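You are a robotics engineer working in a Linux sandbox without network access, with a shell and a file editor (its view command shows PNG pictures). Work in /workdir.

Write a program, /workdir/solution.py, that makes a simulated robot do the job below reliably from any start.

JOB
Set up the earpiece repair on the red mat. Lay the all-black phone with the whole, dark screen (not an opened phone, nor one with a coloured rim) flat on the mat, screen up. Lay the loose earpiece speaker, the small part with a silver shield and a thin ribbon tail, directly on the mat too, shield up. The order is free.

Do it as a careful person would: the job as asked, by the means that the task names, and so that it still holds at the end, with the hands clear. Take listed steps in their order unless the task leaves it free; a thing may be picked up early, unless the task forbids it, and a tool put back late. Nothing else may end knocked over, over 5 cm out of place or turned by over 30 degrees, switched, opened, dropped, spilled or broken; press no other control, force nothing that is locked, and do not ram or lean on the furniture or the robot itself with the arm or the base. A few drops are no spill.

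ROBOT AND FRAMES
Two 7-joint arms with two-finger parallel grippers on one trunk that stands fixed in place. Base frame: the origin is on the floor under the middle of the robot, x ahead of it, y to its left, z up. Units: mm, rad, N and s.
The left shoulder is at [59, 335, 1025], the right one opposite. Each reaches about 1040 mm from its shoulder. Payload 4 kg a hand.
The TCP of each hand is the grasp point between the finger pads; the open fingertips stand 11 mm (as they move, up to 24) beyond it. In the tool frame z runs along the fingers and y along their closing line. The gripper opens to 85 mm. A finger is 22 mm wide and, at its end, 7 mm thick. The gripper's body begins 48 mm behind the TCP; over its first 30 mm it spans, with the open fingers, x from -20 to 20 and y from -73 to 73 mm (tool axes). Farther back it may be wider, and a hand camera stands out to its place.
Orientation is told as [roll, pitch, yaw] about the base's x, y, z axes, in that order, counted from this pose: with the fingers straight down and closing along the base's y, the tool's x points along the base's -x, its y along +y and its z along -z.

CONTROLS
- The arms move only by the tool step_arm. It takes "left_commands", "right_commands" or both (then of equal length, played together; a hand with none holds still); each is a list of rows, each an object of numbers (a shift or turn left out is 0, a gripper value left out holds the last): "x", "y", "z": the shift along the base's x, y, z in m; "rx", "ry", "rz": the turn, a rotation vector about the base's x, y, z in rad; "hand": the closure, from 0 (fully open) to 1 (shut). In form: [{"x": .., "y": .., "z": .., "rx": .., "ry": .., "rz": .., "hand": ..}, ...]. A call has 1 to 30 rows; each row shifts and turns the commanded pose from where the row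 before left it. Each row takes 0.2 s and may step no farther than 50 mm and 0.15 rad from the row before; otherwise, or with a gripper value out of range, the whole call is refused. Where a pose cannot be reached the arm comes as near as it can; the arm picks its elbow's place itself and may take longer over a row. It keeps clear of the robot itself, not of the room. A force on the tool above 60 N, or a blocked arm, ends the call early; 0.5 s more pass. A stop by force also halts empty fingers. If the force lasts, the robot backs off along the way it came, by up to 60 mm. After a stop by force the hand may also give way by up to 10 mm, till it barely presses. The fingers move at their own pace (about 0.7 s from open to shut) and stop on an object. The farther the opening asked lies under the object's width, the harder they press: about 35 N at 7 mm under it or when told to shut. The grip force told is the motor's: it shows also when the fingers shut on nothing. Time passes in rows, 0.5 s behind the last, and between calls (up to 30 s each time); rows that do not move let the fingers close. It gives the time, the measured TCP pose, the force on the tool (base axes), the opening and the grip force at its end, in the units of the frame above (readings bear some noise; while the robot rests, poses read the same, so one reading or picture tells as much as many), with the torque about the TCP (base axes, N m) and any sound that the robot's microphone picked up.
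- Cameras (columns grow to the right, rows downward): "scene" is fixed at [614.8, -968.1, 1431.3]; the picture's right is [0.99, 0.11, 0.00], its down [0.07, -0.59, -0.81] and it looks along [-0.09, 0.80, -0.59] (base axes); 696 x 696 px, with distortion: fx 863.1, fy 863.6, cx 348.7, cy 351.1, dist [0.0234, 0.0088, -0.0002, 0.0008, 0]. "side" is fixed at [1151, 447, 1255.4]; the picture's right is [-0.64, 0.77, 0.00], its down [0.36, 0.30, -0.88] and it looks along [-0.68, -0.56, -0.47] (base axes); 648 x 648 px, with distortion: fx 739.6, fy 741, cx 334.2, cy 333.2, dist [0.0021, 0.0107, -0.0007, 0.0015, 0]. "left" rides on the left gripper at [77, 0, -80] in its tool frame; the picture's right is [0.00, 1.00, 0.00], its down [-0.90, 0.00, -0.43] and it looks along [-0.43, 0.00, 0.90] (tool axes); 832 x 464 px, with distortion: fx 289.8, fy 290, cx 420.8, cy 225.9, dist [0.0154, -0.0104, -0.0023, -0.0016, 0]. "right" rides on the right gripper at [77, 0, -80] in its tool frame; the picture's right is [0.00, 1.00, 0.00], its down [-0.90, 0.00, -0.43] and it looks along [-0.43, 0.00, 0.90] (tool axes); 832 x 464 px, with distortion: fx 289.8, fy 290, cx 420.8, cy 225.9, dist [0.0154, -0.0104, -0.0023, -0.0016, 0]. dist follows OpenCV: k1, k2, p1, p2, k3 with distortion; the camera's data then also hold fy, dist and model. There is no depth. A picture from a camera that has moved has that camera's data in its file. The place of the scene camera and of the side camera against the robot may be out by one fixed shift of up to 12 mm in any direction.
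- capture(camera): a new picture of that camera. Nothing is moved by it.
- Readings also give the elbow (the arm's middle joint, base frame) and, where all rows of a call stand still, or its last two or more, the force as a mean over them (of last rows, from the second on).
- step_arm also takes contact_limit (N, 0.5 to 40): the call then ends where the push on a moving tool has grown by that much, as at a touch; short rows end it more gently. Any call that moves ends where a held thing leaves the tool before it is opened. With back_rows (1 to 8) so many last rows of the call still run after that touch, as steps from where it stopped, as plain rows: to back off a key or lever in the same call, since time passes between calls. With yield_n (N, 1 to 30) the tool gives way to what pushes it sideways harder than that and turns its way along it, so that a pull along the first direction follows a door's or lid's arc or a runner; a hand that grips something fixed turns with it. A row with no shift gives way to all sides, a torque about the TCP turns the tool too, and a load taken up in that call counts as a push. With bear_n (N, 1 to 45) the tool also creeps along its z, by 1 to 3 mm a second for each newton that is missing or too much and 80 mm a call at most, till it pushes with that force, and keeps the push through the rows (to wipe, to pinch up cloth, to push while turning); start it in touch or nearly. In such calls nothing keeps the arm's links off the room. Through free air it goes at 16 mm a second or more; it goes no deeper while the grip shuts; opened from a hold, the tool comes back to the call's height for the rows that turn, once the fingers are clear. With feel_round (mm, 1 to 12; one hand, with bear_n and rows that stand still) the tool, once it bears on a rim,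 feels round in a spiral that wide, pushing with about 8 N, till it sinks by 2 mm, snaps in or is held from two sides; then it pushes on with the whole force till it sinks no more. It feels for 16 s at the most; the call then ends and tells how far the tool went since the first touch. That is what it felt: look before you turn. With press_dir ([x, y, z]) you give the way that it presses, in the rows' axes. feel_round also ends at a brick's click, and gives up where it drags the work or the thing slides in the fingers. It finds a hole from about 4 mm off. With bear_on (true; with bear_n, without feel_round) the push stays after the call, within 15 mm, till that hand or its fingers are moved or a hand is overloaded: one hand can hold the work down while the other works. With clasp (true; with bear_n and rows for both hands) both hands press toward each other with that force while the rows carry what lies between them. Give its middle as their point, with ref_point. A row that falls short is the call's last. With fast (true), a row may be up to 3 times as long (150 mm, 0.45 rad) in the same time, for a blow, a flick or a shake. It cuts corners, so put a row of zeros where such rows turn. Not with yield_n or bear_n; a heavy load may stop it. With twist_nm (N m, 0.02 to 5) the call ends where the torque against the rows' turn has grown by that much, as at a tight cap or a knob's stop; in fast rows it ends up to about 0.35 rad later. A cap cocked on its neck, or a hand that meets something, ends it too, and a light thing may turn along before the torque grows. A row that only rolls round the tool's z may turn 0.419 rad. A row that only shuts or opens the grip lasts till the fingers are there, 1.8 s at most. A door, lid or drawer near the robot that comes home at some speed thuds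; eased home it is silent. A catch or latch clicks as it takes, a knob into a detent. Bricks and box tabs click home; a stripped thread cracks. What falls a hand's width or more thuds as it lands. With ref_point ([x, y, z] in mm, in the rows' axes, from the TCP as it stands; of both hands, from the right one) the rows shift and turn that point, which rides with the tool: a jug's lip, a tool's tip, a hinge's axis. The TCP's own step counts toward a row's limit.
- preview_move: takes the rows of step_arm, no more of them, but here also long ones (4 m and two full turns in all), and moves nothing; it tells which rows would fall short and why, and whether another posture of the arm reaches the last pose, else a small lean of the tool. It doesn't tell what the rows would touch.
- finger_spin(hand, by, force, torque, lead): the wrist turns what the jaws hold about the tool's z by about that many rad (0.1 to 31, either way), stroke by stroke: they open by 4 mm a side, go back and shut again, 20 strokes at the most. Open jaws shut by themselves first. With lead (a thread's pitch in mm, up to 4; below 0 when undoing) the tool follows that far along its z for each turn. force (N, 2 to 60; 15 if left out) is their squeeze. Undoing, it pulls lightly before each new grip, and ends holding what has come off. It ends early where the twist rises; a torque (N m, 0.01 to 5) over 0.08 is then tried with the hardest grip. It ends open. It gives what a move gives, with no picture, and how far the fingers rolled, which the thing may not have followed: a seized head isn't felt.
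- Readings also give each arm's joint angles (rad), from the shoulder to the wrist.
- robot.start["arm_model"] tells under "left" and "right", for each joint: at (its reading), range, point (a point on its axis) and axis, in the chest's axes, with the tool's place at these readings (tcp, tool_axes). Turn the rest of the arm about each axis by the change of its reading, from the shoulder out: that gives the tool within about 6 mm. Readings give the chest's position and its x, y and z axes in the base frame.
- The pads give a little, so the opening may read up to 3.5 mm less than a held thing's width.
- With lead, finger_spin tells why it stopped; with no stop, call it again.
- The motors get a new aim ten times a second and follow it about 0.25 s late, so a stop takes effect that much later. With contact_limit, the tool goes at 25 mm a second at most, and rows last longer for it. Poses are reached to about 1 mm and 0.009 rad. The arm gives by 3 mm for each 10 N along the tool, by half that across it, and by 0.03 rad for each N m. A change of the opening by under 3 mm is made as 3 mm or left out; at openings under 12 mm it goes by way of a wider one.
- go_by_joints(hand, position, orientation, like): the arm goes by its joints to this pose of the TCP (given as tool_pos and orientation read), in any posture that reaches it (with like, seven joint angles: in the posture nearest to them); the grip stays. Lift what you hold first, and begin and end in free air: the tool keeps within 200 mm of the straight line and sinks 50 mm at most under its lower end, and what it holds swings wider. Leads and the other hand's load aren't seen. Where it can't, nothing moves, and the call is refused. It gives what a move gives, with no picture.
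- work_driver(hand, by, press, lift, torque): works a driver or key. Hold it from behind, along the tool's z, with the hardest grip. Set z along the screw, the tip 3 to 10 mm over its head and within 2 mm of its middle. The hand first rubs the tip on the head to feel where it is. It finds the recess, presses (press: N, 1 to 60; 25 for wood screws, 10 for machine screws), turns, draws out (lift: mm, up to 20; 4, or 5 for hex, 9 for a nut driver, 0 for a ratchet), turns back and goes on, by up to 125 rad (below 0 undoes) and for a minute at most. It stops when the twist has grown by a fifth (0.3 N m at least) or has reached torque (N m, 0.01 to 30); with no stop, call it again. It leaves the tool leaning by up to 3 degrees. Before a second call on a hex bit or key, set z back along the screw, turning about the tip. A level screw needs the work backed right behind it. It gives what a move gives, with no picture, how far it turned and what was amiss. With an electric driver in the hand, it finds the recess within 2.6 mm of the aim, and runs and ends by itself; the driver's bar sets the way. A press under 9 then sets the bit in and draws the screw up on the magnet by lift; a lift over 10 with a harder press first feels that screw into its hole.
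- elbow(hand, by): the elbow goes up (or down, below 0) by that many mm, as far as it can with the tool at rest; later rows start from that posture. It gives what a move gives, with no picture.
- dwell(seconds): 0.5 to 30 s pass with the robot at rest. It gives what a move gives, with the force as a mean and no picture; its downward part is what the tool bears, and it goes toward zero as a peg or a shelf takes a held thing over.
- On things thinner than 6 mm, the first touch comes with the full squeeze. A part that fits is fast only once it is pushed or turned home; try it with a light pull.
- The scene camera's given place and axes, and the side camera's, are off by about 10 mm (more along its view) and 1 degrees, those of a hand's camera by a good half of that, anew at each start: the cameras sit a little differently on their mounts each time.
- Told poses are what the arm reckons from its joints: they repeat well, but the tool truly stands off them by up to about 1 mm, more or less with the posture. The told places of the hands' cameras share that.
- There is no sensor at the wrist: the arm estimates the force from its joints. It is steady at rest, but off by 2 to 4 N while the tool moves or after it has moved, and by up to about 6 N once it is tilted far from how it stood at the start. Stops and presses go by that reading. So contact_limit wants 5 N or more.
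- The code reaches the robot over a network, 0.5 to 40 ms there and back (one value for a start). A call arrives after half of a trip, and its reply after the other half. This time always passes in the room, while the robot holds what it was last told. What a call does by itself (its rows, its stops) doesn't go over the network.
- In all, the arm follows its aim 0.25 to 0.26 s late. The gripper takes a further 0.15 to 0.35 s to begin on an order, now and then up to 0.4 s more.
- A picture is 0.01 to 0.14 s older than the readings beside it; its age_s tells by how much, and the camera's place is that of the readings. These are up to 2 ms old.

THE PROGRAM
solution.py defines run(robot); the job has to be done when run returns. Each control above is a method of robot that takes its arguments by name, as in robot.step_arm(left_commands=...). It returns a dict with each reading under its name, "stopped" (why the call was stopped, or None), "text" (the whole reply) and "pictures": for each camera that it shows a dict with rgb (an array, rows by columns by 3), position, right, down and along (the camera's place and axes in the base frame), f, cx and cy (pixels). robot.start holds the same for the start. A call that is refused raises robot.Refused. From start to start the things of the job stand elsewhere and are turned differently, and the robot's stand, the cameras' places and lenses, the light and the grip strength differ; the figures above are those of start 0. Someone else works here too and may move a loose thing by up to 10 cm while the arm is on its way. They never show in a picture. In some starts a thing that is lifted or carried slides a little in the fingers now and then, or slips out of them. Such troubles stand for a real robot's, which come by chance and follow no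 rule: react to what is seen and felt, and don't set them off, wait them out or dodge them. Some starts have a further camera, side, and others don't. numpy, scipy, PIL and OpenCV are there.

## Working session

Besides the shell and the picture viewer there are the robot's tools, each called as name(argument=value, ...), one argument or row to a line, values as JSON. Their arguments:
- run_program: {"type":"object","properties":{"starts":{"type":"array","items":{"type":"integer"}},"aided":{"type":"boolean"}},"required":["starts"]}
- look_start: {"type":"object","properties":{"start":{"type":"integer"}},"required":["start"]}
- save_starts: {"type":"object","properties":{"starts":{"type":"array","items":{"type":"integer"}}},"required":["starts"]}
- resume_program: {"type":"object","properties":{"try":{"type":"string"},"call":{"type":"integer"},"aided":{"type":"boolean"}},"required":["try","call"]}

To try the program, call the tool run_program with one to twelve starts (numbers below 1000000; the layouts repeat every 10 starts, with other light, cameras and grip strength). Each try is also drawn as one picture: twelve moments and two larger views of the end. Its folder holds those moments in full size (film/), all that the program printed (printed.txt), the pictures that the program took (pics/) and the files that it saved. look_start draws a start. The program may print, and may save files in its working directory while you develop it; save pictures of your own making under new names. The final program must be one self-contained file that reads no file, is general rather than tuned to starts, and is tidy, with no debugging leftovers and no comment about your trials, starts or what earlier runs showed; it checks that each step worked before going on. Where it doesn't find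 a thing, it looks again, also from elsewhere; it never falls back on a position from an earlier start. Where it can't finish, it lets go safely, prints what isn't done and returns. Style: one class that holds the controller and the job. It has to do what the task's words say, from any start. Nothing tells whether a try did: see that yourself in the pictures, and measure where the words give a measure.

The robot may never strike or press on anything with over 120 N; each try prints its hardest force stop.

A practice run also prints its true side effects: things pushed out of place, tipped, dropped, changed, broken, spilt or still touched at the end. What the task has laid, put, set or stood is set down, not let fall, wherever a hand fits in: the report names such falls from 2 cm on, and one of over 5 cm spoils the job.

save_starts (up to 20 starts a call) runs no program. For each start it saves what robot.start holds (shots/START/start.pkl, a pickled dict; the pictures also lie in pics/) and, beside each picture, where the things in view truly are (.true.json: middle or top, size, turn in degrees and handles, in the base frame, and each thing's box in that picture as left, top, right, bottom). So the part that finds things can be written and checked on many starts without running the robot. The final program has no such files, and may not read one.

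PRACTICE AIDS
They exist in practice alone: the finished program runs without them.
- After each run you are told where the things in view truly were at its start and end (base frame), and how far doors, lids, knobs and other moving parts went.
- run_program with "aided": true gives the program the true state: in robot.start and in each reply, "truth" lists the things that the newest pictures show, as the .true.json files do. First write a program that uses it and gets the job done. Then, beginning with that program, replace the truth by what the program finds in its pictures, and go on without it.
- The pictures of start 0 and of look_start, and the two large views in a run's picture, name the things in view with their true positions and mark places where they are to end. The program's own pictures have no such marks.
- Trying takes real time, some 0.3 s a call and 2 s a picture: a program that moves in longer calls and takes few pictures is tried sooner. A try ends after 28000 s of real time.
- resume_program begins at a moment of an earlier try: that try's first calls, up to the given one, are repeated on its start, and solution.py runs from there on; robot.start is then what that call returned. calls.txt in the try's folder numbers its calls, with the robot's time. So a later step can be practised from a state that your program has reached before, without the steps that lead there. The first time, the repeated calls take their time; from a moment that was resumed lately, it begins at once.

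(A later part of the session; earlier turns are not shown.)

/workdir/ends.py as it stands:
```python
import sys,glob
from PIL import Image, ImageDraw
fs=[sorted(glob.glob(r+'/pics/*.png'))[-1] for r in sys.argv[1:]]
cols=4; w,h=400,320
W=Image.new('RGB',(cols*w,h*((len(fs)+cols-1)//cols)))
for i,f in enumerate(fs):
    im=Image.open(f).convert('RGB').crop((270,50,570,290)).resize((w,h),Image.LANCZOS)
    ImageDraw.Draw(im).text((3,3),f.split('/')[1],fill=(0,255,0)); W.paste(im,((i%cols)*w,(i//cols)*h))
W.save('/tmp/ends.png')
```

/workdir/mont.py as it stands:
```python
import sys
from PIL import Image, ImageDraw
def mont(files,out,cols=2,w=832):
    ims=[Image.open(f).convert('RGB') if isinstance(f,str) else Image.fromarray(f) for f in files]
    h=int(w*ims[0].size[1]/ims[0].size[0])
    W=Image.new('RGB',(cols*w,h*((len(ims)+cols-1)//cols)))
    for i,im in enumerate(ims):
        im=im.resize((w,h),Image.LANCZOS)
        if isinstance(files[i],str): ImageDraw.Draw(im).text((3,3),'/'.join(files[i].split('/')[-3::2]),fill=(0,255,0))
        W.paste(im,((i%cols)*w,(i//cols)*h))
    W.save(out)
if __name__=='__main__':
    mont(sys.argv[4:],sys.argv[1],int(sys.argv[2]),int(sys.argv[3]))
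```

View /tmp/ends.png

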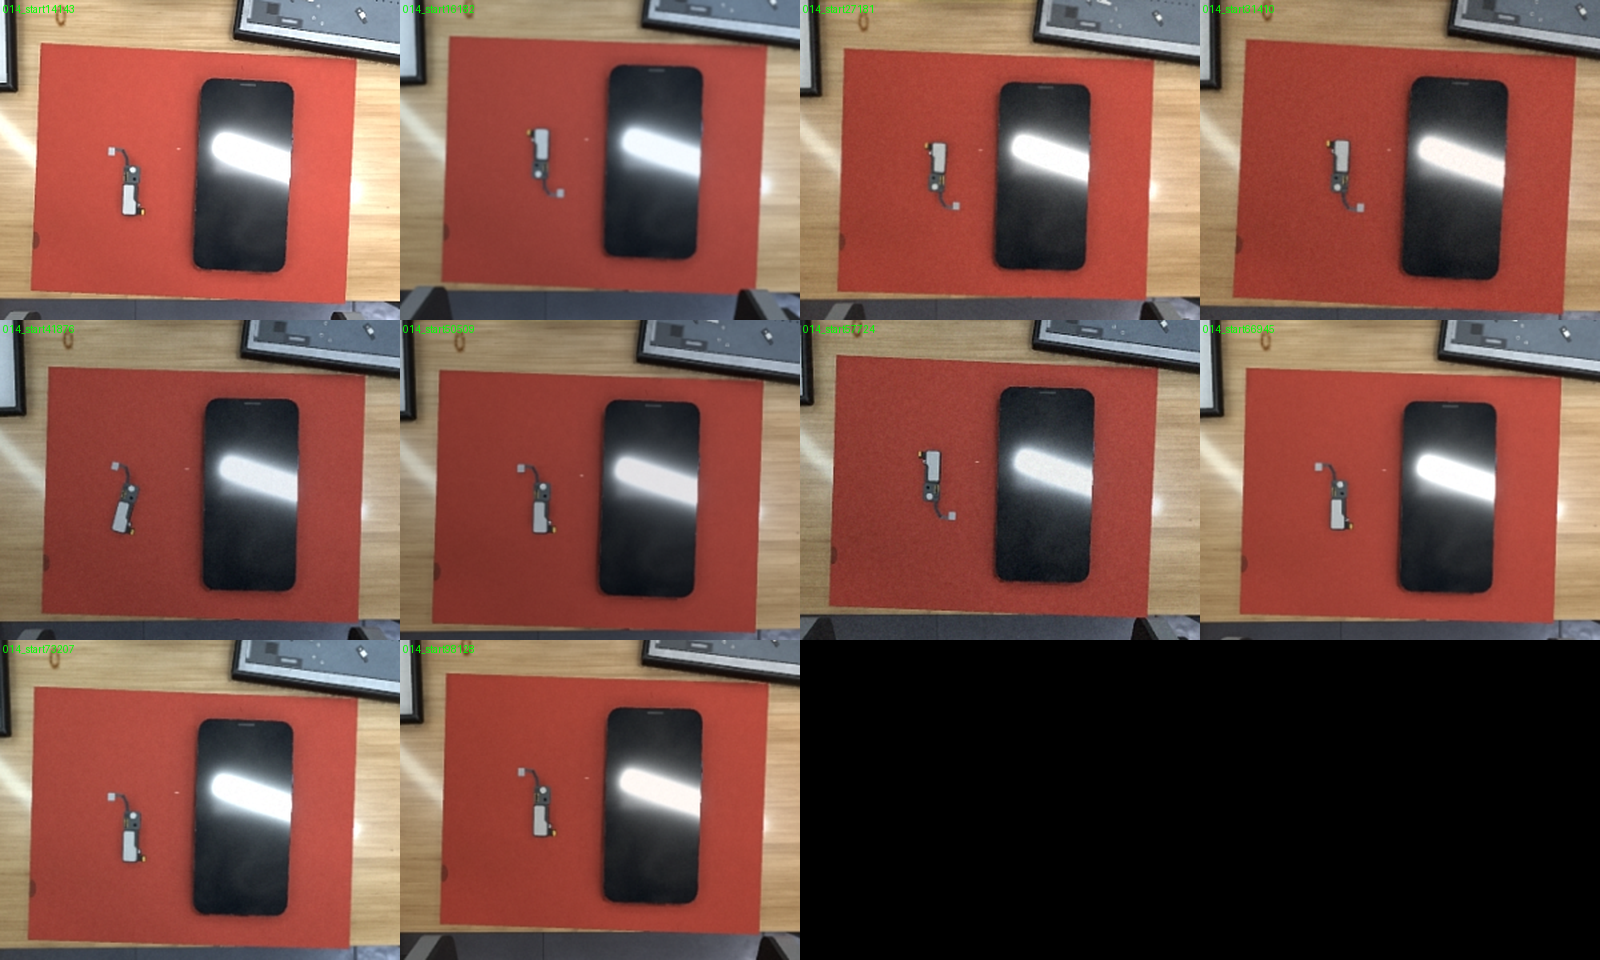

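View /tmp/a.png

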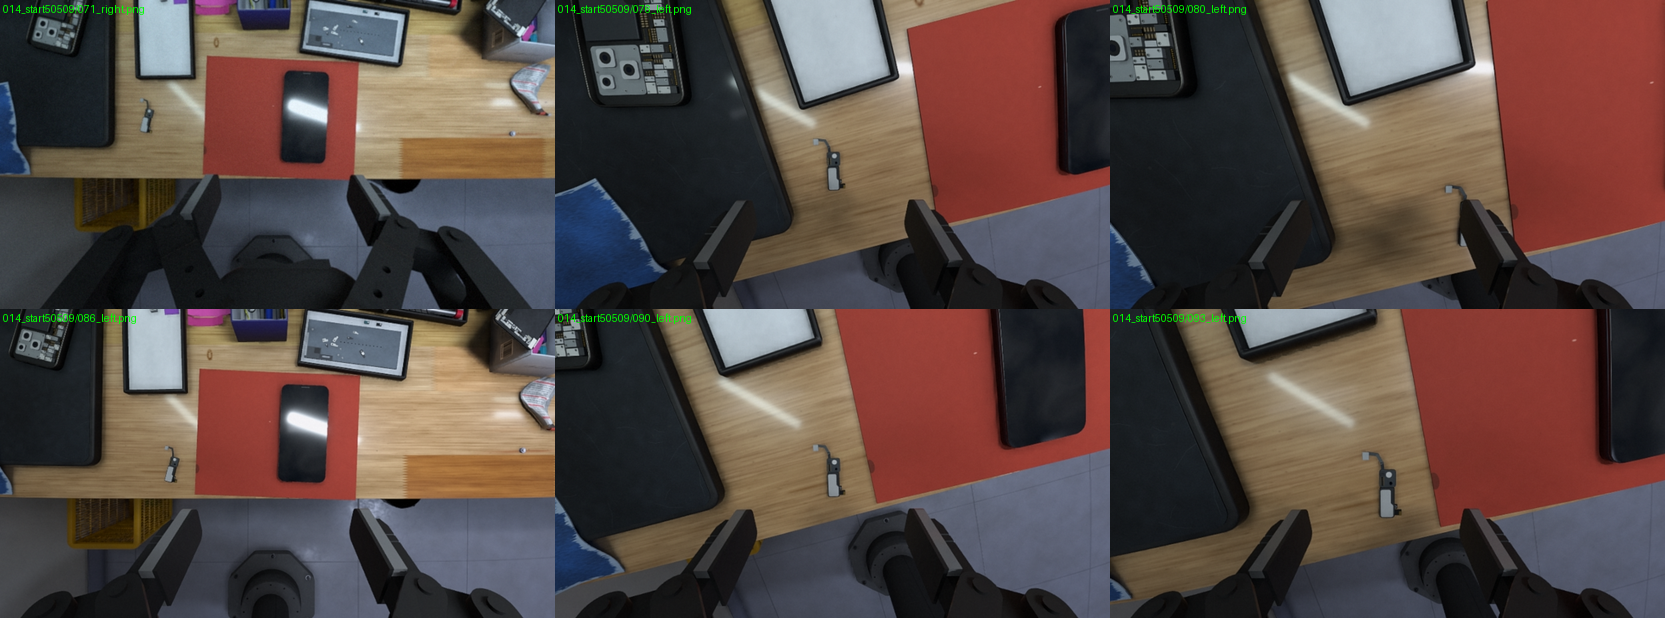

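run_program(
  starts=[410230,522341,633452,744563,855674,966785,177896,288907,399018,100129],
)

```text
start 410230: the program ran to its end; ended at 157 s after 81 calls; force stops 0; side effects: none; picture: runs/015_start410230/film.png
truly, at the start (base frame, mm): black phone middle [740.0, -210.0, 753.0], turned 0.0 degrees; red silicone mat middle [749.0, 15.0, 751.0], turned -92.0 degrees; shielded earpiece speaker middle [677.0, 195.0, 752.0], turned -160.0 degrees; denim rag middle [715.0, 538.0, 762.0], its own corners [[626.0, 636.0, 740.0], [655.0, 422.0, 752.0], [801.0, 440.0, 767.0], [770.0, 655.0, 767.0]], 100% lying open; black phone display middle [740.0, -210.0, 757.0], turned 0.0 degrees; small glue cap middle [725.0, -371.0, 751.0], turned -90.0 degrees; black phone side button middle [776.0, -182.0, 753.0], slid to -0.0 (shut 0.0, open 1.0); black work pad middle [832.0, 502.0, 758.0], turned -90.0 degrees; left foam tray middle [898.0, 201.0, 755.0], turned -89.0 degrees; opened phone middle [923.0, 347.0, 770.0], turned -105.0 degrees; squeezed glue tube middle [798.0, -406.0, 757.0], turned -90.0 degrees; camera module middle [938.0, 202.0, 758.0], turned -80.0 degrees
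truly, at the end (base frame, mm): black phone middle [748.0, -24.0, 755.0], turned -92.0 degrees; red silicone mat middle [749.0, 14.0, 751.0], turned -92.0 degrees; shielded earpiece speaker middle [750.0, 59.0, 754.0], turned 178.0 degrees; small glue cap middle [725.0, -371.0, 751.0], turned -90.0 degrees; denim rag middle [715.0, 538.0, 762.0], its own corners [[626.0, 636.0, 740.0], [655.0, 422.0, 752.0], [801.0, 440.0, 767.0], [770.0, 655.0, 767.0]], 100% lying open; squeezed glue tube middle [798.0, -406.0, 757.0], turned -90.0 degrees; black work pad middle [832.0, 502.0, 758.0], turned -90.0 degrees; teal opening lever middle [869.0, -406.0, 756.0], turned -3.0 degrees; teal card holder middle [874.0, -386.0, 757.0], turned -93.0 degrees; right white box middle [892.0, -368.0, 778.0], turned -93.0 degrees; pink pick middle [892.0, -380.0, 761.0], turned -28.0 degrees
truly, parts that move: black phone side button slides from 0 (shut) to 1 (open) mm: -0 at the start, -0 to -0 on the way, -0 at the end; grey pliers arm turns from 0 (shut) to 6 (open) degrees: -0 at the start, -0 to -0 on the way, -0 at the end; red capped screwdriver swivel turns from 0 (shut) to 360 (open) degrees: 0 at the start, 0 to 0 on the way, 0 at the end
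Done: the phone and the speaker lie on the mat.

start 522341: the program ran to its end; ended at 151 s after 80 calls; force stops 0; side effects: none; picture: runs/015_start522341/film.png
truly, at the start (base frame, mm): black phone middle [690.0, -210.0, 753.0], turned 0.0 degrees; red silicone mat middle [699.0, 14.0, 751.0], turned -92.0 degrees; shielded earpiece speaker middle [682.0, 226.0, 752.0], turned 140.0 degrees; black phone display middle [690.0, -210.0, 757.0], turned 0.0 degrees; black phone side button middle [726.0, -182.0, 753.0], slid to -0.0 (shut 0.0, open 1.0); small glue cap middle [675.0, -371.0, 751.0], turned -90.0 degrees; squeezed glue tube middle [748.0, -406.0, 757.0], turned -90.0 degrees; small bracket middle [822.0, -115.0, 757.0], turned -145.0 degrees; removed phone display middle [874.0, -331.0, 807.0], turned -128.0 degrees; right white box middle [842.0, -369.0, 778.0], turned -93.0 degrees; grey display backplate middle [837.0, -100.0, 756.0], turned -97.0 degrees; screw tray middle [838.0, -103.0, 755.0], turned -98.0 degrees; red capped screwdriver swivel middle [881.0, -259.0, 760.0], turned to 0.0 degrees (shut 0.0, open 360.0); red capped screwdriver middle [892.0, -195.0, 760.0], turned -99.0 degrees; grey screwdriver swivel middle [896.0, -257.0, 761.0], turned to 0.2 degrees (shut 0.0, open 360.0); purple pick case middle [862.0, -392.0, 758.0], turned -93.0 degrees
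truly, at the end (base frame, mm): black phone middle [697.0, -23.0, 755.0], turned -92.0 degrees; red silicone mat middle [699.0, 14.0, 751.0], turned -92.0 degrees; shielded earpiece speaker middle [698.0, 59.0, 754.0], turned 179.0 degrees; small glue cap middle [675.0, -371.0, 751.0], turned -90.0 degrees; denim rag middle [665.0, 538.0, 762.0], its own corners [[576.0, 636.0, 740.0], [605.0, 422.0, 752.0], [751.0, 440.0, 767.0], [720.0, 655.0, 767.0]], 100% lying open; squeezed glue tube middle [748.0, -406.0, 757.0], turned -90.0 degrees; black work pad middle [782.0, 502.0, 758.0], turned -91.0 degrees; teal opening lever middle [819.0, -406.0, 756.0], turned -3.0 degrees; teal card holder middle [824.0, -386.0, 757.0], turned -93.0 degrees; right white box middle [842.0, -369.0, 778.0], turned -93.0 degrees; pink pick middle [842.0, -380.0, 761.0], turned -28.0 degrees; removed phone display middle [874.0, -331.0, 807.0], turned -128.0 degrees; purple pick case middle [862.0, -392.0, 758.0], turned -93.0 degrees; opened phone middle [873.0, 347.0, 770.0], turned -105.0 degrees; blue test board middle [873.0, -506.0, 757.0], turned -45.0 degrees
truly, parts that move: black phone side button slides from 0 (shut) to 1 (open) mm: -0 at the start, -0 to -0 on the way, -0 at the end; red capped screwdriver swivel turns from 0 (shut) to 360 (open) degrees: 0 at the start, 0 to 0 on the way, 0 at the end; grey screwdriver swivel turns from 0 (shut) to 360 (open) degrees: 0.2 at the start, 0.2 to 0.2 on the way, 0.2 at the end; grey pliers arm turns from 0 (shut) to 6 (open) degrees: -0 at the start, -0 to -0 on the way, -0 at the end
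Done: the phone and the speaker lie on the mat.

start 633452: the program ran to its end; ended at 152 s after 80 calls; force stops 0; side effects: none; picture: runs/015_start633452/film.png
truly, at the start (base frame, mm): black phone middle [790.0, -210.0, 753.0], turned 0.0 degrees; red silicone mat middle [799.0, 15.0, 751.0], turned -92.0 degrees; shielded earpiece speaker middle [721.0, 202.0, 752.0], turned -115.0 degrees; black phone display middle [790.0, -210.0, 757.0], turned 0.0 degrees; small glue cap middle [775.0, -371.0, 751.0], turned -90.0 degrees; black phone side button middle [826.0, -182.0, 753.0], slid to -0.0 (shut 0.0, open 1.0)
truly, at the end (base frame, mm): black phone middle [798.0, -24.0, 755.0], turned -91.0 degrees; red silicone mat middle [799.0, 15.0, 751.0], turned -92.0 degrees; shielded earpiece speaker middle [798.0, 59.0, 754.0], turned 178.0 degrees; small glue cap middle [775.0, -371.0, 751.0], turned -90.0 degrees; denim rag middle [765.0, 538.0, 762.0], its own corners [[676.0, 636.0, 740.0], [705.0, 422.0, 752.0], [851.0, 440.0, 767.0], [820.0, 655.0, 767.0]], 100% lying open; squeezed glue tube middle [848.0, -406.0, 757.0], turned -90.0 degrees; black work pad middle [882.0, 502.0, 758.0], turned -90.0 degrees
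truly, parts that move: black phone side button slides from 0 (shut) to 1 (open) mm: -0 at the start, -0 to -0 on the way, -0 at the end; grey pliers arm turns from 0 (shut) to 6 (open) degrees: -0 at the start, -0 to -0 on the way, -0 at the end; red capped screwdriver swivel turns from 0 (shut) to 360 (open) degrees: 0 at the start, 0 to 0 on the way, 0 at the end
Done: the phone and the speaker lie on the mat.

start 744563: the program ran to its end; ended at 152 s after 80 calls; force stops 0; side effects: none; picture: runs/015_start744563/film.png
truly, at the start (base frame, mm): black phone middle [790.0, -210.0, 753.0], turned 0.0 degrees; red silicone mat middle [799.0, 14.0, 751.0], turned -92.0 degrees; shielded earpiece speaker middle [789.0, 241.0, 752.0], turned -19.0 degrees; black phone display middle [790.0, -210.0, 757.0], turned 0.0 degrees; small glue cap middle [775.0, -371.0, 751.0], turned -90.0 degrees; black phone side button middle [826.0, -182.0, 753.0], slid to -0.0 (shut 0.0, open 1.0); squeezed glue tube middle [848.0, -406.0, 757.0], turned -90.0 degrees; brass wool ball middle [914.0, -361.0, 760.0], turned -90.0 degrees; small bracket middle [922.0, -115.0, 757.0], turned -145.0 degrees; right white box middle [942.0, -369.0, 778.0], turned -93.0 degrees; grey display backplate middle [937.0, -100.0, 756.0], turned -97.0 degrees; screw tray middle [938.0, -103.0, 755.0], turned -98.0 degrees
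truly, at the end (base frame, mm): black phone middle [800.0, -25.0, 755.0], turned -92.0 degrees; red silicone mat middle [799.0, 14.0, 751.0], turned -92.0 degrees; shielded earpiece speaker middle [795.0, 67.0, 754.0], turned -1.0 degrees; small glue cap middle [775.0, -371.0, 751.0], turned -90.0 degrees; denim rag middle [765.0, 538.0, 762.0], its own corners [[676.0, 636.0, 740.0], [705.0, 422.0, 752.0], [851.0, 440.0, 767.0], [820.0, 655.0, 767.0]], 100% lying open; squeezed glue tube middle [848.0, -406.0, 757.0], turned -90.0 degrees; black work pad middle [882.0, 502.0, 758.0], turned -91.0 degrees
truly, parts that move: black phone side button slides from 0 (shut) to 1 (open) mm: -0 at the start, -0 to -0 on the way, -0 at the end; grey pliers arm turns from 0 (shut) to 6 (open) degrees: -0 at the start, -0 to -0 on the way, -0 at the end; red capped screwdriver swivel turns from 0 (shut) to 360 (open) degrees: 0 at the start, 0 to 0 on the way, 0 at the end
Done: the phone and the speaker lie on the mat.

start 855674: the program ran to its end; ended at 152 s after 81 calls; force stops 0; side effects: none; picture: runs/015_start855674/film.png
truly, at the start (base frame, mm): black phone middle [740.0, -210.0, 753.0], turned 0.0 degrees; red silicone mat middle [749.0, 14.0, 751.0], turned -92.0 degrees; shielded earpiece speaker middle [715.0, 185.0, 752.0], turned 82.0 degrees; denim rag middle [715.0, 538.0, 762.0], its own corners [[626.0, 636.0, 740.0], [655.0, 422.0, 752.0], [801.0, 440.0, 767.0], [770.0, 655.0, 767.0]], 100% lying open; black phone display middle [740.0, -210.0, 757.0], turned 0.0 degrees; small glue cap middle [725.0, -371.0, 751.0], turned -90.0 degrees; left foam tray middle [898.0, 201.0, 755.0], turned -89.0 degrees;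 black work pad middle [832.0, 502.0, 758.0], turned -91.0 degrees; black phone side button middle [776.0, -182.0, 753.0], slid to -0.0 (shut 0.0, open 1.0); opened phone middle [923.0, 347.0, 770.0], turned -105.0 degrees; camera module middle [938.0, 202.0, 758.0], turned -80.0 degrees; pink film strip middle [923.0, 125.0, 753.0], turned -88.0 degrees; purple film scrap middle [940.0, 176.0, 755.0], turned -86.0 degrees; squeezed glue tube middle [798.0, -406.0, 757.0], turned -90.0 degrees
truly, at the end (base frame, mm): black phone middle [749.0, -23.0, 755.0], turned -91.0 degrees; red silicone mat middle [749.0, 14.0, 751.0], turned -92.0 degrees; shielded earpiece speaker middle [752.0, 59.0, 754.0], turned 178.0 degrees; small glue cap middle [725.0, -371.0, 751.0], turned -90.0 degrees; denim rag middle [715.0, 538.0, 762.0], its own corners [[626.0, 636.0, 740.0], [655.0, 422.0, 752.0], [801.0, 440.0, 767.0], [770.0, 655.0, 767.0]], 100% lying open; squeezed glue tube middle [798.0, -406.0, 757.0], turned -90.0 degrees; black work pad middle [832.0, 502.0, 758.0], turned -91.0 degrees; teal opening lever middle [869.0, -406.0, 756.0], turned -3.0 degrees; teal card holder middle [874.0, -386.0, 757.0], turned -93.0 degrees; right white box middle [892.0, -369.0, 778.0], turned -93.0 degrees; pink pick middle [892.0, -380.0, 761.0], turned -28.0 degrees
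truly, parts that move: black phone side button slides from 0 (shut) to 1 (open) mm: -0 at the start, -0 to -0 on the way, -0 at the end; grey pliers arm turns from 0 (shut) to 6 (open) degrees: -0 at the start, -0 to -0 on the way, -0 at the end; red capped screwdriver swivel turns from 0 (shut) to 360 (open) degrees: 0 at the start, 0 to 0 on the way, 0 at the end
Done: the phone and the speaker lie on the mat.

start 966785: the program ran to its end; ended at 150 s after 81 calls; force stops 0; side effects: none; picture: runs/015_start966785/film.png
truly, at the start (base frame, mm): black phone middle [690.0, -210.0, 753.0], turned 0.0 degrees; red silicone mat middle [699.0, 15.0, 751.0], turned -92.0 degrees; shielded earpiece speaker middle [660.0, 179.0, 752.0], turned 9.0 degrees; black phone display middle [690.0, -210.0, 757.0], turned 0.0 degrees; small glue cap middle [675.0, -371.0, 751.0], turned -90.0 degrees; black phone side button middle [726.0, -182.0, 753.0], slid to -0.0 (shut 0.0, open 1.0); squeezed glue tube middle [748.0, -406.0, 757.0], turned -90.0 degrees; small bracket middle [822.0, -115.0, 757.0], turned -145.0 degrees; right white box middle [842.0, -368.0, 778.0], turned -93.0 degrees; removed phone display middle [874.0, -331.0, 807.0], turned -128.0 degrees; grey display backplate middle [837.0, -100.0, 756.0], turned -97.0 degrees; screw tray middle [838.0, -103.0, 755.0], turned -98.0 degrees; small bracket middle [846.0, -95.0, 757.0], turned -95.0 degrees; small bracket middle [835.0, -71.0, 757.0], turned -105.0 degrees; red capped screwdriver swivel middle [881.0, -259.0, 760.0], turned to 0.0 degrees (shut 0.0, open 360.0); small bracket middle [854.0, -104.0, 757.0], turned -105.0 degrees
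truly, at the end (base frame, mm): black phone middle [698.0, -22.0, 755.0], turned -92.0 degrees; red silicone mat middle [699.0, 14.0, 751.0], turned -92.0 degrees; shielded earpiece speaker middle [699.0, 66.0, 754.0], turned -2.0 degrees; small glue cap middle [675.0, -371.0, 751.0], turned -90.0 degrees; denim rag middle [665.0, 538.0, 762.0], its own corners [[576.0, 636.0, 740.0], [605.0, 422.0, 752.0], [751.0, 440.0, 767.0], [720.0, 655.0, 767.0]], 100% lying open; squeezed glue tube middle [748.0, -406.0, 757.0], turned -90.0 degrees; black work pad middle [782.0, 502.0, 758.0], turned -90.0 degrees; teal opening lever middle [819.0, -406.0, 756.0], turned -3.0 degrees; teal card holder middle [824.0, -386.0, 757.0], turned -93.0 degrees; right white box middle [842.0, -368.0, 778.0], turned -93.0 degrees; pink pick middle [842.0, -380.0, 761.0], turned -28.0 degrees; removed phone display middle [874.0, -331.0, 807.0], turned -128.0 degrees; purple pick case middle [862.0, -392.0, 758.0], turned -93.0 degrees; opened phone middle [873.0, 347.0, 770.0], turned -105.0 degrees; blue test board middle [873.0, -506.0, 757.0], turned -44.0 degrees
truly, parts that move: black phone side button slides from 0 (shut) to 1 (open) mm: -0 at the start, -0 to -0 on the way, -0 at the end; red capped screwdriver swivel turns from 0 (shut) to 360 (open) degrees: 0 at the start, 0 to 0 on the way, 0 at the end; grey pliers arm turns from 0 (shut) to 6 (open) degrees: -0 at the start, -0 to -0 on the way, -0 at the end
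Done: the phone and the speaker lie on the mat.

start 177896: the program ran to its end; ended at 152 s after 79 calls; force stops 0; side effects: none; picture: runs/015_start177896/film.png
truly, at the start (base frame, mm): black phone middle [790.0, -210.0, 753.0], turned 0.0 degrees; red silicone mat middle [799.0, 14.0, 751.0], turned -92.0 degrees; shielded earpiece speaker middle [726.0, 208.0, 752.0], turned -37.0 degrees; black phone display middle [790.0, -210.0, 757.0], turned 0.0 degrees; small glue cap middle [775.0, -371.0, 751.0], turned -90.0 degrees; squeezed glue tube middle [848.0, -406.0, 757.0], turned -90.0 degrees; right white box middle [942.0, -369.0, 778.0], turned -93.0 degrees; small bracket middle [922.0, -115.0, 757.0], turned -145.0 degrees; removed phone display middle [974.0, -331.0, 807.0], turned -128.0 degrees
truly, at the end (base frame, mm): black phone middle [798.0, -24.0, 755.0], turned -92.0 degrees; red silicone mat middle [799.0, 14.0, 751.0], turned -92.0 degrees; shielded earpiece speaker middle [795.0, 70.0, 754.0], turned 0.0 degrees; small glue cap middle [775.0, -371.0, 751.0], turned -90.0 degrees; denim rag middle [765.0, 538.0, 762.0], its own corners [[676.0, 636.0, 740.0], [705.0, 422.0, 752.0], [851.0, 440.0, 767.0], [820.0, 655.0, 767.0]], 100% lying open; squeezed glue tube middle [848.0, -406.0, 757.0], turned -90.0 degrees; black work pad middle [882.0, 502.0, 758.0], turned -91.0 degrees
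truly, parts that move: grey pliers arm turns from 0 (shut) to 6 (open) degrees: -0 at the start, -0 to -0 on the way, -0 at the end; red capped screwdriver swivel turns from 0 (shut) to 360 (open) degrees: 0 at the start, 0 to 0 on the way, 0 at the end
Setback: stopped in row 14 (left hand): the held thing left the tool; the commanded pose is now the measured one
Done: the phone and the speaker lie on the mat.

start 288907: the program ran to its end; ended at 158 s after 81 calls; force stops 0; side effects: none; picture: runs/015_start288907/film.png
truly, at the start (base frame, mm): black phone middle [790.0, -210.0, 753.0], turned 0.0 degrees; red silicone mat middle [799.0, 14.0, 751.0], turned -92.0 degrees; shielded earpiece speaker middle [743.0, 208.0, 752.0], turned -43.0 degrees; black phone display middle [790.0, -210.0, 757.0], turned 0.0 degrees; small glue cap middle [775.0, -371.0, 751.0], turned -90.0 degrees; black phone side button middle [826.0, -182.0, 753.0], slid to -0.0 (shut 0.0, open 1.0); squeezed glue tube middle [848.0, -406.0, 757.0], turned -90.0 degrees; small bracket middle [922.0, -115.0, 757.0], turned -145.0 degrees; right white box middle [942.0, -369.0, 778.0], turned -93.0 degrees; removed phone display middle [974.0, -331.0, 807.0], turned -128.0 degrees
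truly, at the end (base frame, mm): black phone middle [800.0, -24.0, 755.0], turned -92.0 degrees; red silicone mat middle [799.0, 14.0, 751.0], turned -92.0 degrees; shielded earpiece speaker middle [794.0, 67.0, 754.0], turned -2.0 degrees; small glue cap middle [775.0, -371.0, 751.0], turned -90.0 degrees; denim rag middle [765.0, 538.0, 762.0], its own corners [[676.0, 636.0, 740.0], [705.0, 422.0, 752.0], [851.0, 440.0, 767.0], [820.0, 655.0, 767.0]], 100% lying open; squeezed glue tube middle [848.0, -406.0, 757.0], turned -90.0 degrees; black work pad middle [882.0, 502.0, 758.0], turned -91.0 degrees
truly, parts that move: black phone side button slides from 0 (shut) to 1 (open) mm: -0 at the start, -0 to -0 on the way, -0 at the end; grey pliers arm turns from 0 (shut) to 6 (open) degrees: -0 at the start, -0 to -0 on the way, -0 at the end; red capped screwdriver swivel turns from 0 (shut) to 360 (open) degrees: 0 at the start, 0 to 0 on the way, 0 at the end
Done: the phone and the speaker lie on the mat.

start 399018: the program ran to its end; ended at 151 s after 80 calls; force stops 0; side effects: none; picture: runs/015_start399018/film.png
truly, at the start (base frame, mm): black phone middle [690.0, -210.0, 753.0], turned 0.0 degrees; red silicone mat middle [699.0, 15.0, 751.0], turned -92.0 degrees; shielded earpiece speaker middle [625.0, 197.0, 752.0], turned -1.0 degrees; black phone display middle [690.0, -210.0, 757.0], turned 0.0 degrees; small glue cap middle [675.0, -371.0, 751.0], turned -90.0 degrees; small bracket middle [822.0, -115.0, 757.0], turned -145.0 degrees; squeezed glue tube middle [748.0, -406.0, 757.0], turned -90.0 degrees; grey display backplate middle [837.0, -100.0, 756.0], turned -97.0 degrees; screw tray middle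 [838.0, -103.0, 755.0], turned -98.0 degrees; small bracket middle [835.0, -71.0, 757.0], turned -105.0 degrees; small bracket middle [844.0, -73.0, 757.0], turned -35.0 degrees; small bracket middle [842.0, -57.0, 757.0], turned -80.0 degrees; speaker grille middle [867.0, -140.0, 756.0], turned -98.0 degrees; speaker grille middle [871.0, -121.0, 756.0], turned -98.0 degrees; denim rag middle [665.0, 538.0, 762.0], its own corners [[576.0, 636.0, 740.0], [605.0, 422.0, 752.0], [751.0, 440.0, 767.0], [720.0, 655.0, 767.0]], 100% lying open; removed phone display middle [874.0, -331.0, 807.0], turned -128.0 degrees
truly, at the end (base frame, mm): black phone middle [698.0, -23.0, 755.0], turned -92.0 degrees; red silicone mat middle [699.0, 15.0, 751.0], turned -92.0 degrees; shielded earpiece speaker middle [701.0, 67.0, 754.0], turned -1.0 degrees; small glue cap middle [675.0, -371.0, 751.0], turned -90.0 degrees; denim rag middle [665.0, 538.0, 762.0], its own corners [[576.0, 636.0, 740.0], [605.0, 422.0, 752.0], [751.0, 440.0, 767.0], [720.0, 655.0, 767.0]], 100% lying open; squeezed glue tube middle [748.0, -406.0, 757.0], turned -90.0 degrees; black work pad middle [782.0, 502.0, 758.0], turned -90.0 degrees; teal opening lever middle [819.0, -406.0, 756.0], turned -3.0 degrees; teal card holder middle [824.0, -386.0, 757.0], turned -93.0 degrees; right white box middle [842.0, -368.0, 778.0], turned -93.0 degrees; pink pick middle [842.0, -380.0, 761.0], turned -28.0 degrees; removed phone display middle [874.0, -331.0, 807.0], turned -128.0 degrees; purple pick case middle [862.0, -392.0, 758.0], turned -93.0 degrees; opened phone middle [873.0, 347.0, 770.0], turned -105.0 degrees; blue test board middle [873.0, -506.0, 757.0], turned -44.0 degrees
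truly, parts that move: grey pliers arm turns from 0 (shut) to 6 (open) degrees: -0 at the start, -0 to -0 on the way, -0 at the end; black phone side button slides from 0 (shut) to 1 (open) mm: -0 at the start, -0 to -0 on the way, -0 at the end; red capped screwdriver swivel turns from 0 (shut) to 360 (open) degrees: 0 at the start, 0 to 0 on the way, 0 at the end
Done: the phone and the speaker lie on the mat.

start 100129: the program ran to its end; ended at 152 s after 80 calls; force stops 0; side effects: none; picture: runs/015_start100129/film.png
truly, at the start (base frame, mm): black phone middle [740.0, -260.0, 753.0], turned 0.0 degrees; red silicone mat middle [749.0, -35.0, 751.0], turned -92.0 degrees; shielded earpiece speaker middle [752.0, 184.0, 752.0], turned -14.0 degrees; denim rag middle [715.0, 488.0, 762.0], its own corners [[626.0, 586.0, 740.0], [655.0, 372.0, 752.0], [801.0, 390.0, 767.0], [770.0, 605.0, 767.0]], 100% lying open
truly, at the end (base frame, mm): black phone middle [748.0, -72.0, 755.0], turned -92.0 degrees; red silicone mat middle [749.0, -36.0, 751.0], turned -92.0 degrees; shielded earpiece speaker middle [749.0, 16.0, 754.0], turned -2.0 degrees; denim rag middle [715.0, 488.0, 762.0], its own corners [[626.0, 586.0, 740.0], [655.0, 372.0, 752.0], [801.0, 390.0, 767.0], [770.0, 605.0, 767.0]], 100% lying open; small glue cap middle [725.0, -421.0, 751.0], turned -90.0 degrees; squeezed glue tube middle [798.0, -456.0, 757.0], turned -90.0 degrees; black work pad middle [832.0, 452.0, 758.0], turned -90.0 degrees; teal card holder middle [874.0, -436.0, 757.0], turned -93.0 degrees; teal opening lever middle [869.0, -456.0, 756.0], turned -3.0 degrees; right white box middle [892.0, -418.0, 778.0], turned -93.0 degrees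; pink pick middle [892.0, -430.0, 761.0], turned -28.0 degrees
truly, parts that move: black phone side button slides from 0 (shut) to 1 (open) mm: -0 at the start, -0 to -0 on the way, -0 at the end; grey pliers arm turns from 0 (shut) to 6 (open) degrees: -0 at the start, -0 to -0 on the way, -0 at the end; red capped screwdriver swivel turns from 0 (shut) to 360 (open) degrees: 0 at the start, 0 to 0 on the way, 0 at the end
Done: the phone and the speaker lie on the mat.
```

```bash
cd /workdir && md5sum solution.py clean.py runs/014_start31410/solution.py runs/015_start100129/solution.py && grep -c "DEV\|pickle\|open(" solution.py; python ends.py runs/015_*; grep -H Setback runs/014_*/printed.txt runs/015_*/printed.txt | cut -c1-130; for r in 014_start41876 015_start177896; do echo == $r; tail -14 runs/$r/calls.txt | cut -c1-150; done; python mont.py /tmp/a.png 3 555 $(ls runs/015_start177896/pics/*.png | tail -3) $(ls runs/014_start41876/pics/*.png | tail -3)
```

```text
90e7c8df6be27f9d189d4a72a2b93a99  solution.py
90e7c8df6be27f9d189d4a72a2b93a99  clean.py
90e7c8df6be27f9d189d4a72a2b93a99  runs/014_start31410/solution.py
90e7c8df6be27f9d189d4a72a2b93a99  runs/015_start100129/solution.py
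0
runs/014_start41876/printed.txt:Setback: stopped in row 8 (right hand): the held thing left the tool; the commanded pose is now th
runs/014_start41876/printed.txt:Setback: stopped in row 14 (left hand): the held thing left the tool; the commanded pose is now th
runs/014_start50509/printed.txt:Setback: the speaker is not where it was
runs/015_start177896/printed.txt:Setback: stopped in row 14 (left hand): the held thing left the tool; the commanded pose is now t
== 014_start41876
86 166.8 s step_arm
87 167.6 s step_arm
88 168.6 s dwell
89 168.6 s capture
90 170.6 s step_arm
91 171.9 s step_arm
92 175.4 s step_arm
93 176.9 s step_arm
94 178.2 s step_arm
95 179.2 s step_arm
96 180.7 s step_arm
97 181.7 s dwell
98 181.7 s capture
99 188.6 s step_arm
== 015_start177896
66 128.7 s step_arm
67 129.4 s step_arm
68 130.4 s dwell
69 130.5 s capture
70 132.7 s step_arm
71 134.0 s step_arm
72 137.9 s step_arm
73 139.3 s step_arm
74 140.6 s step_arm
75 141.6 s step_arm
76 142.9 s step_arm
77 143.9 s dwell
78 144.0 s capture
79 152.0 s step_arm
```

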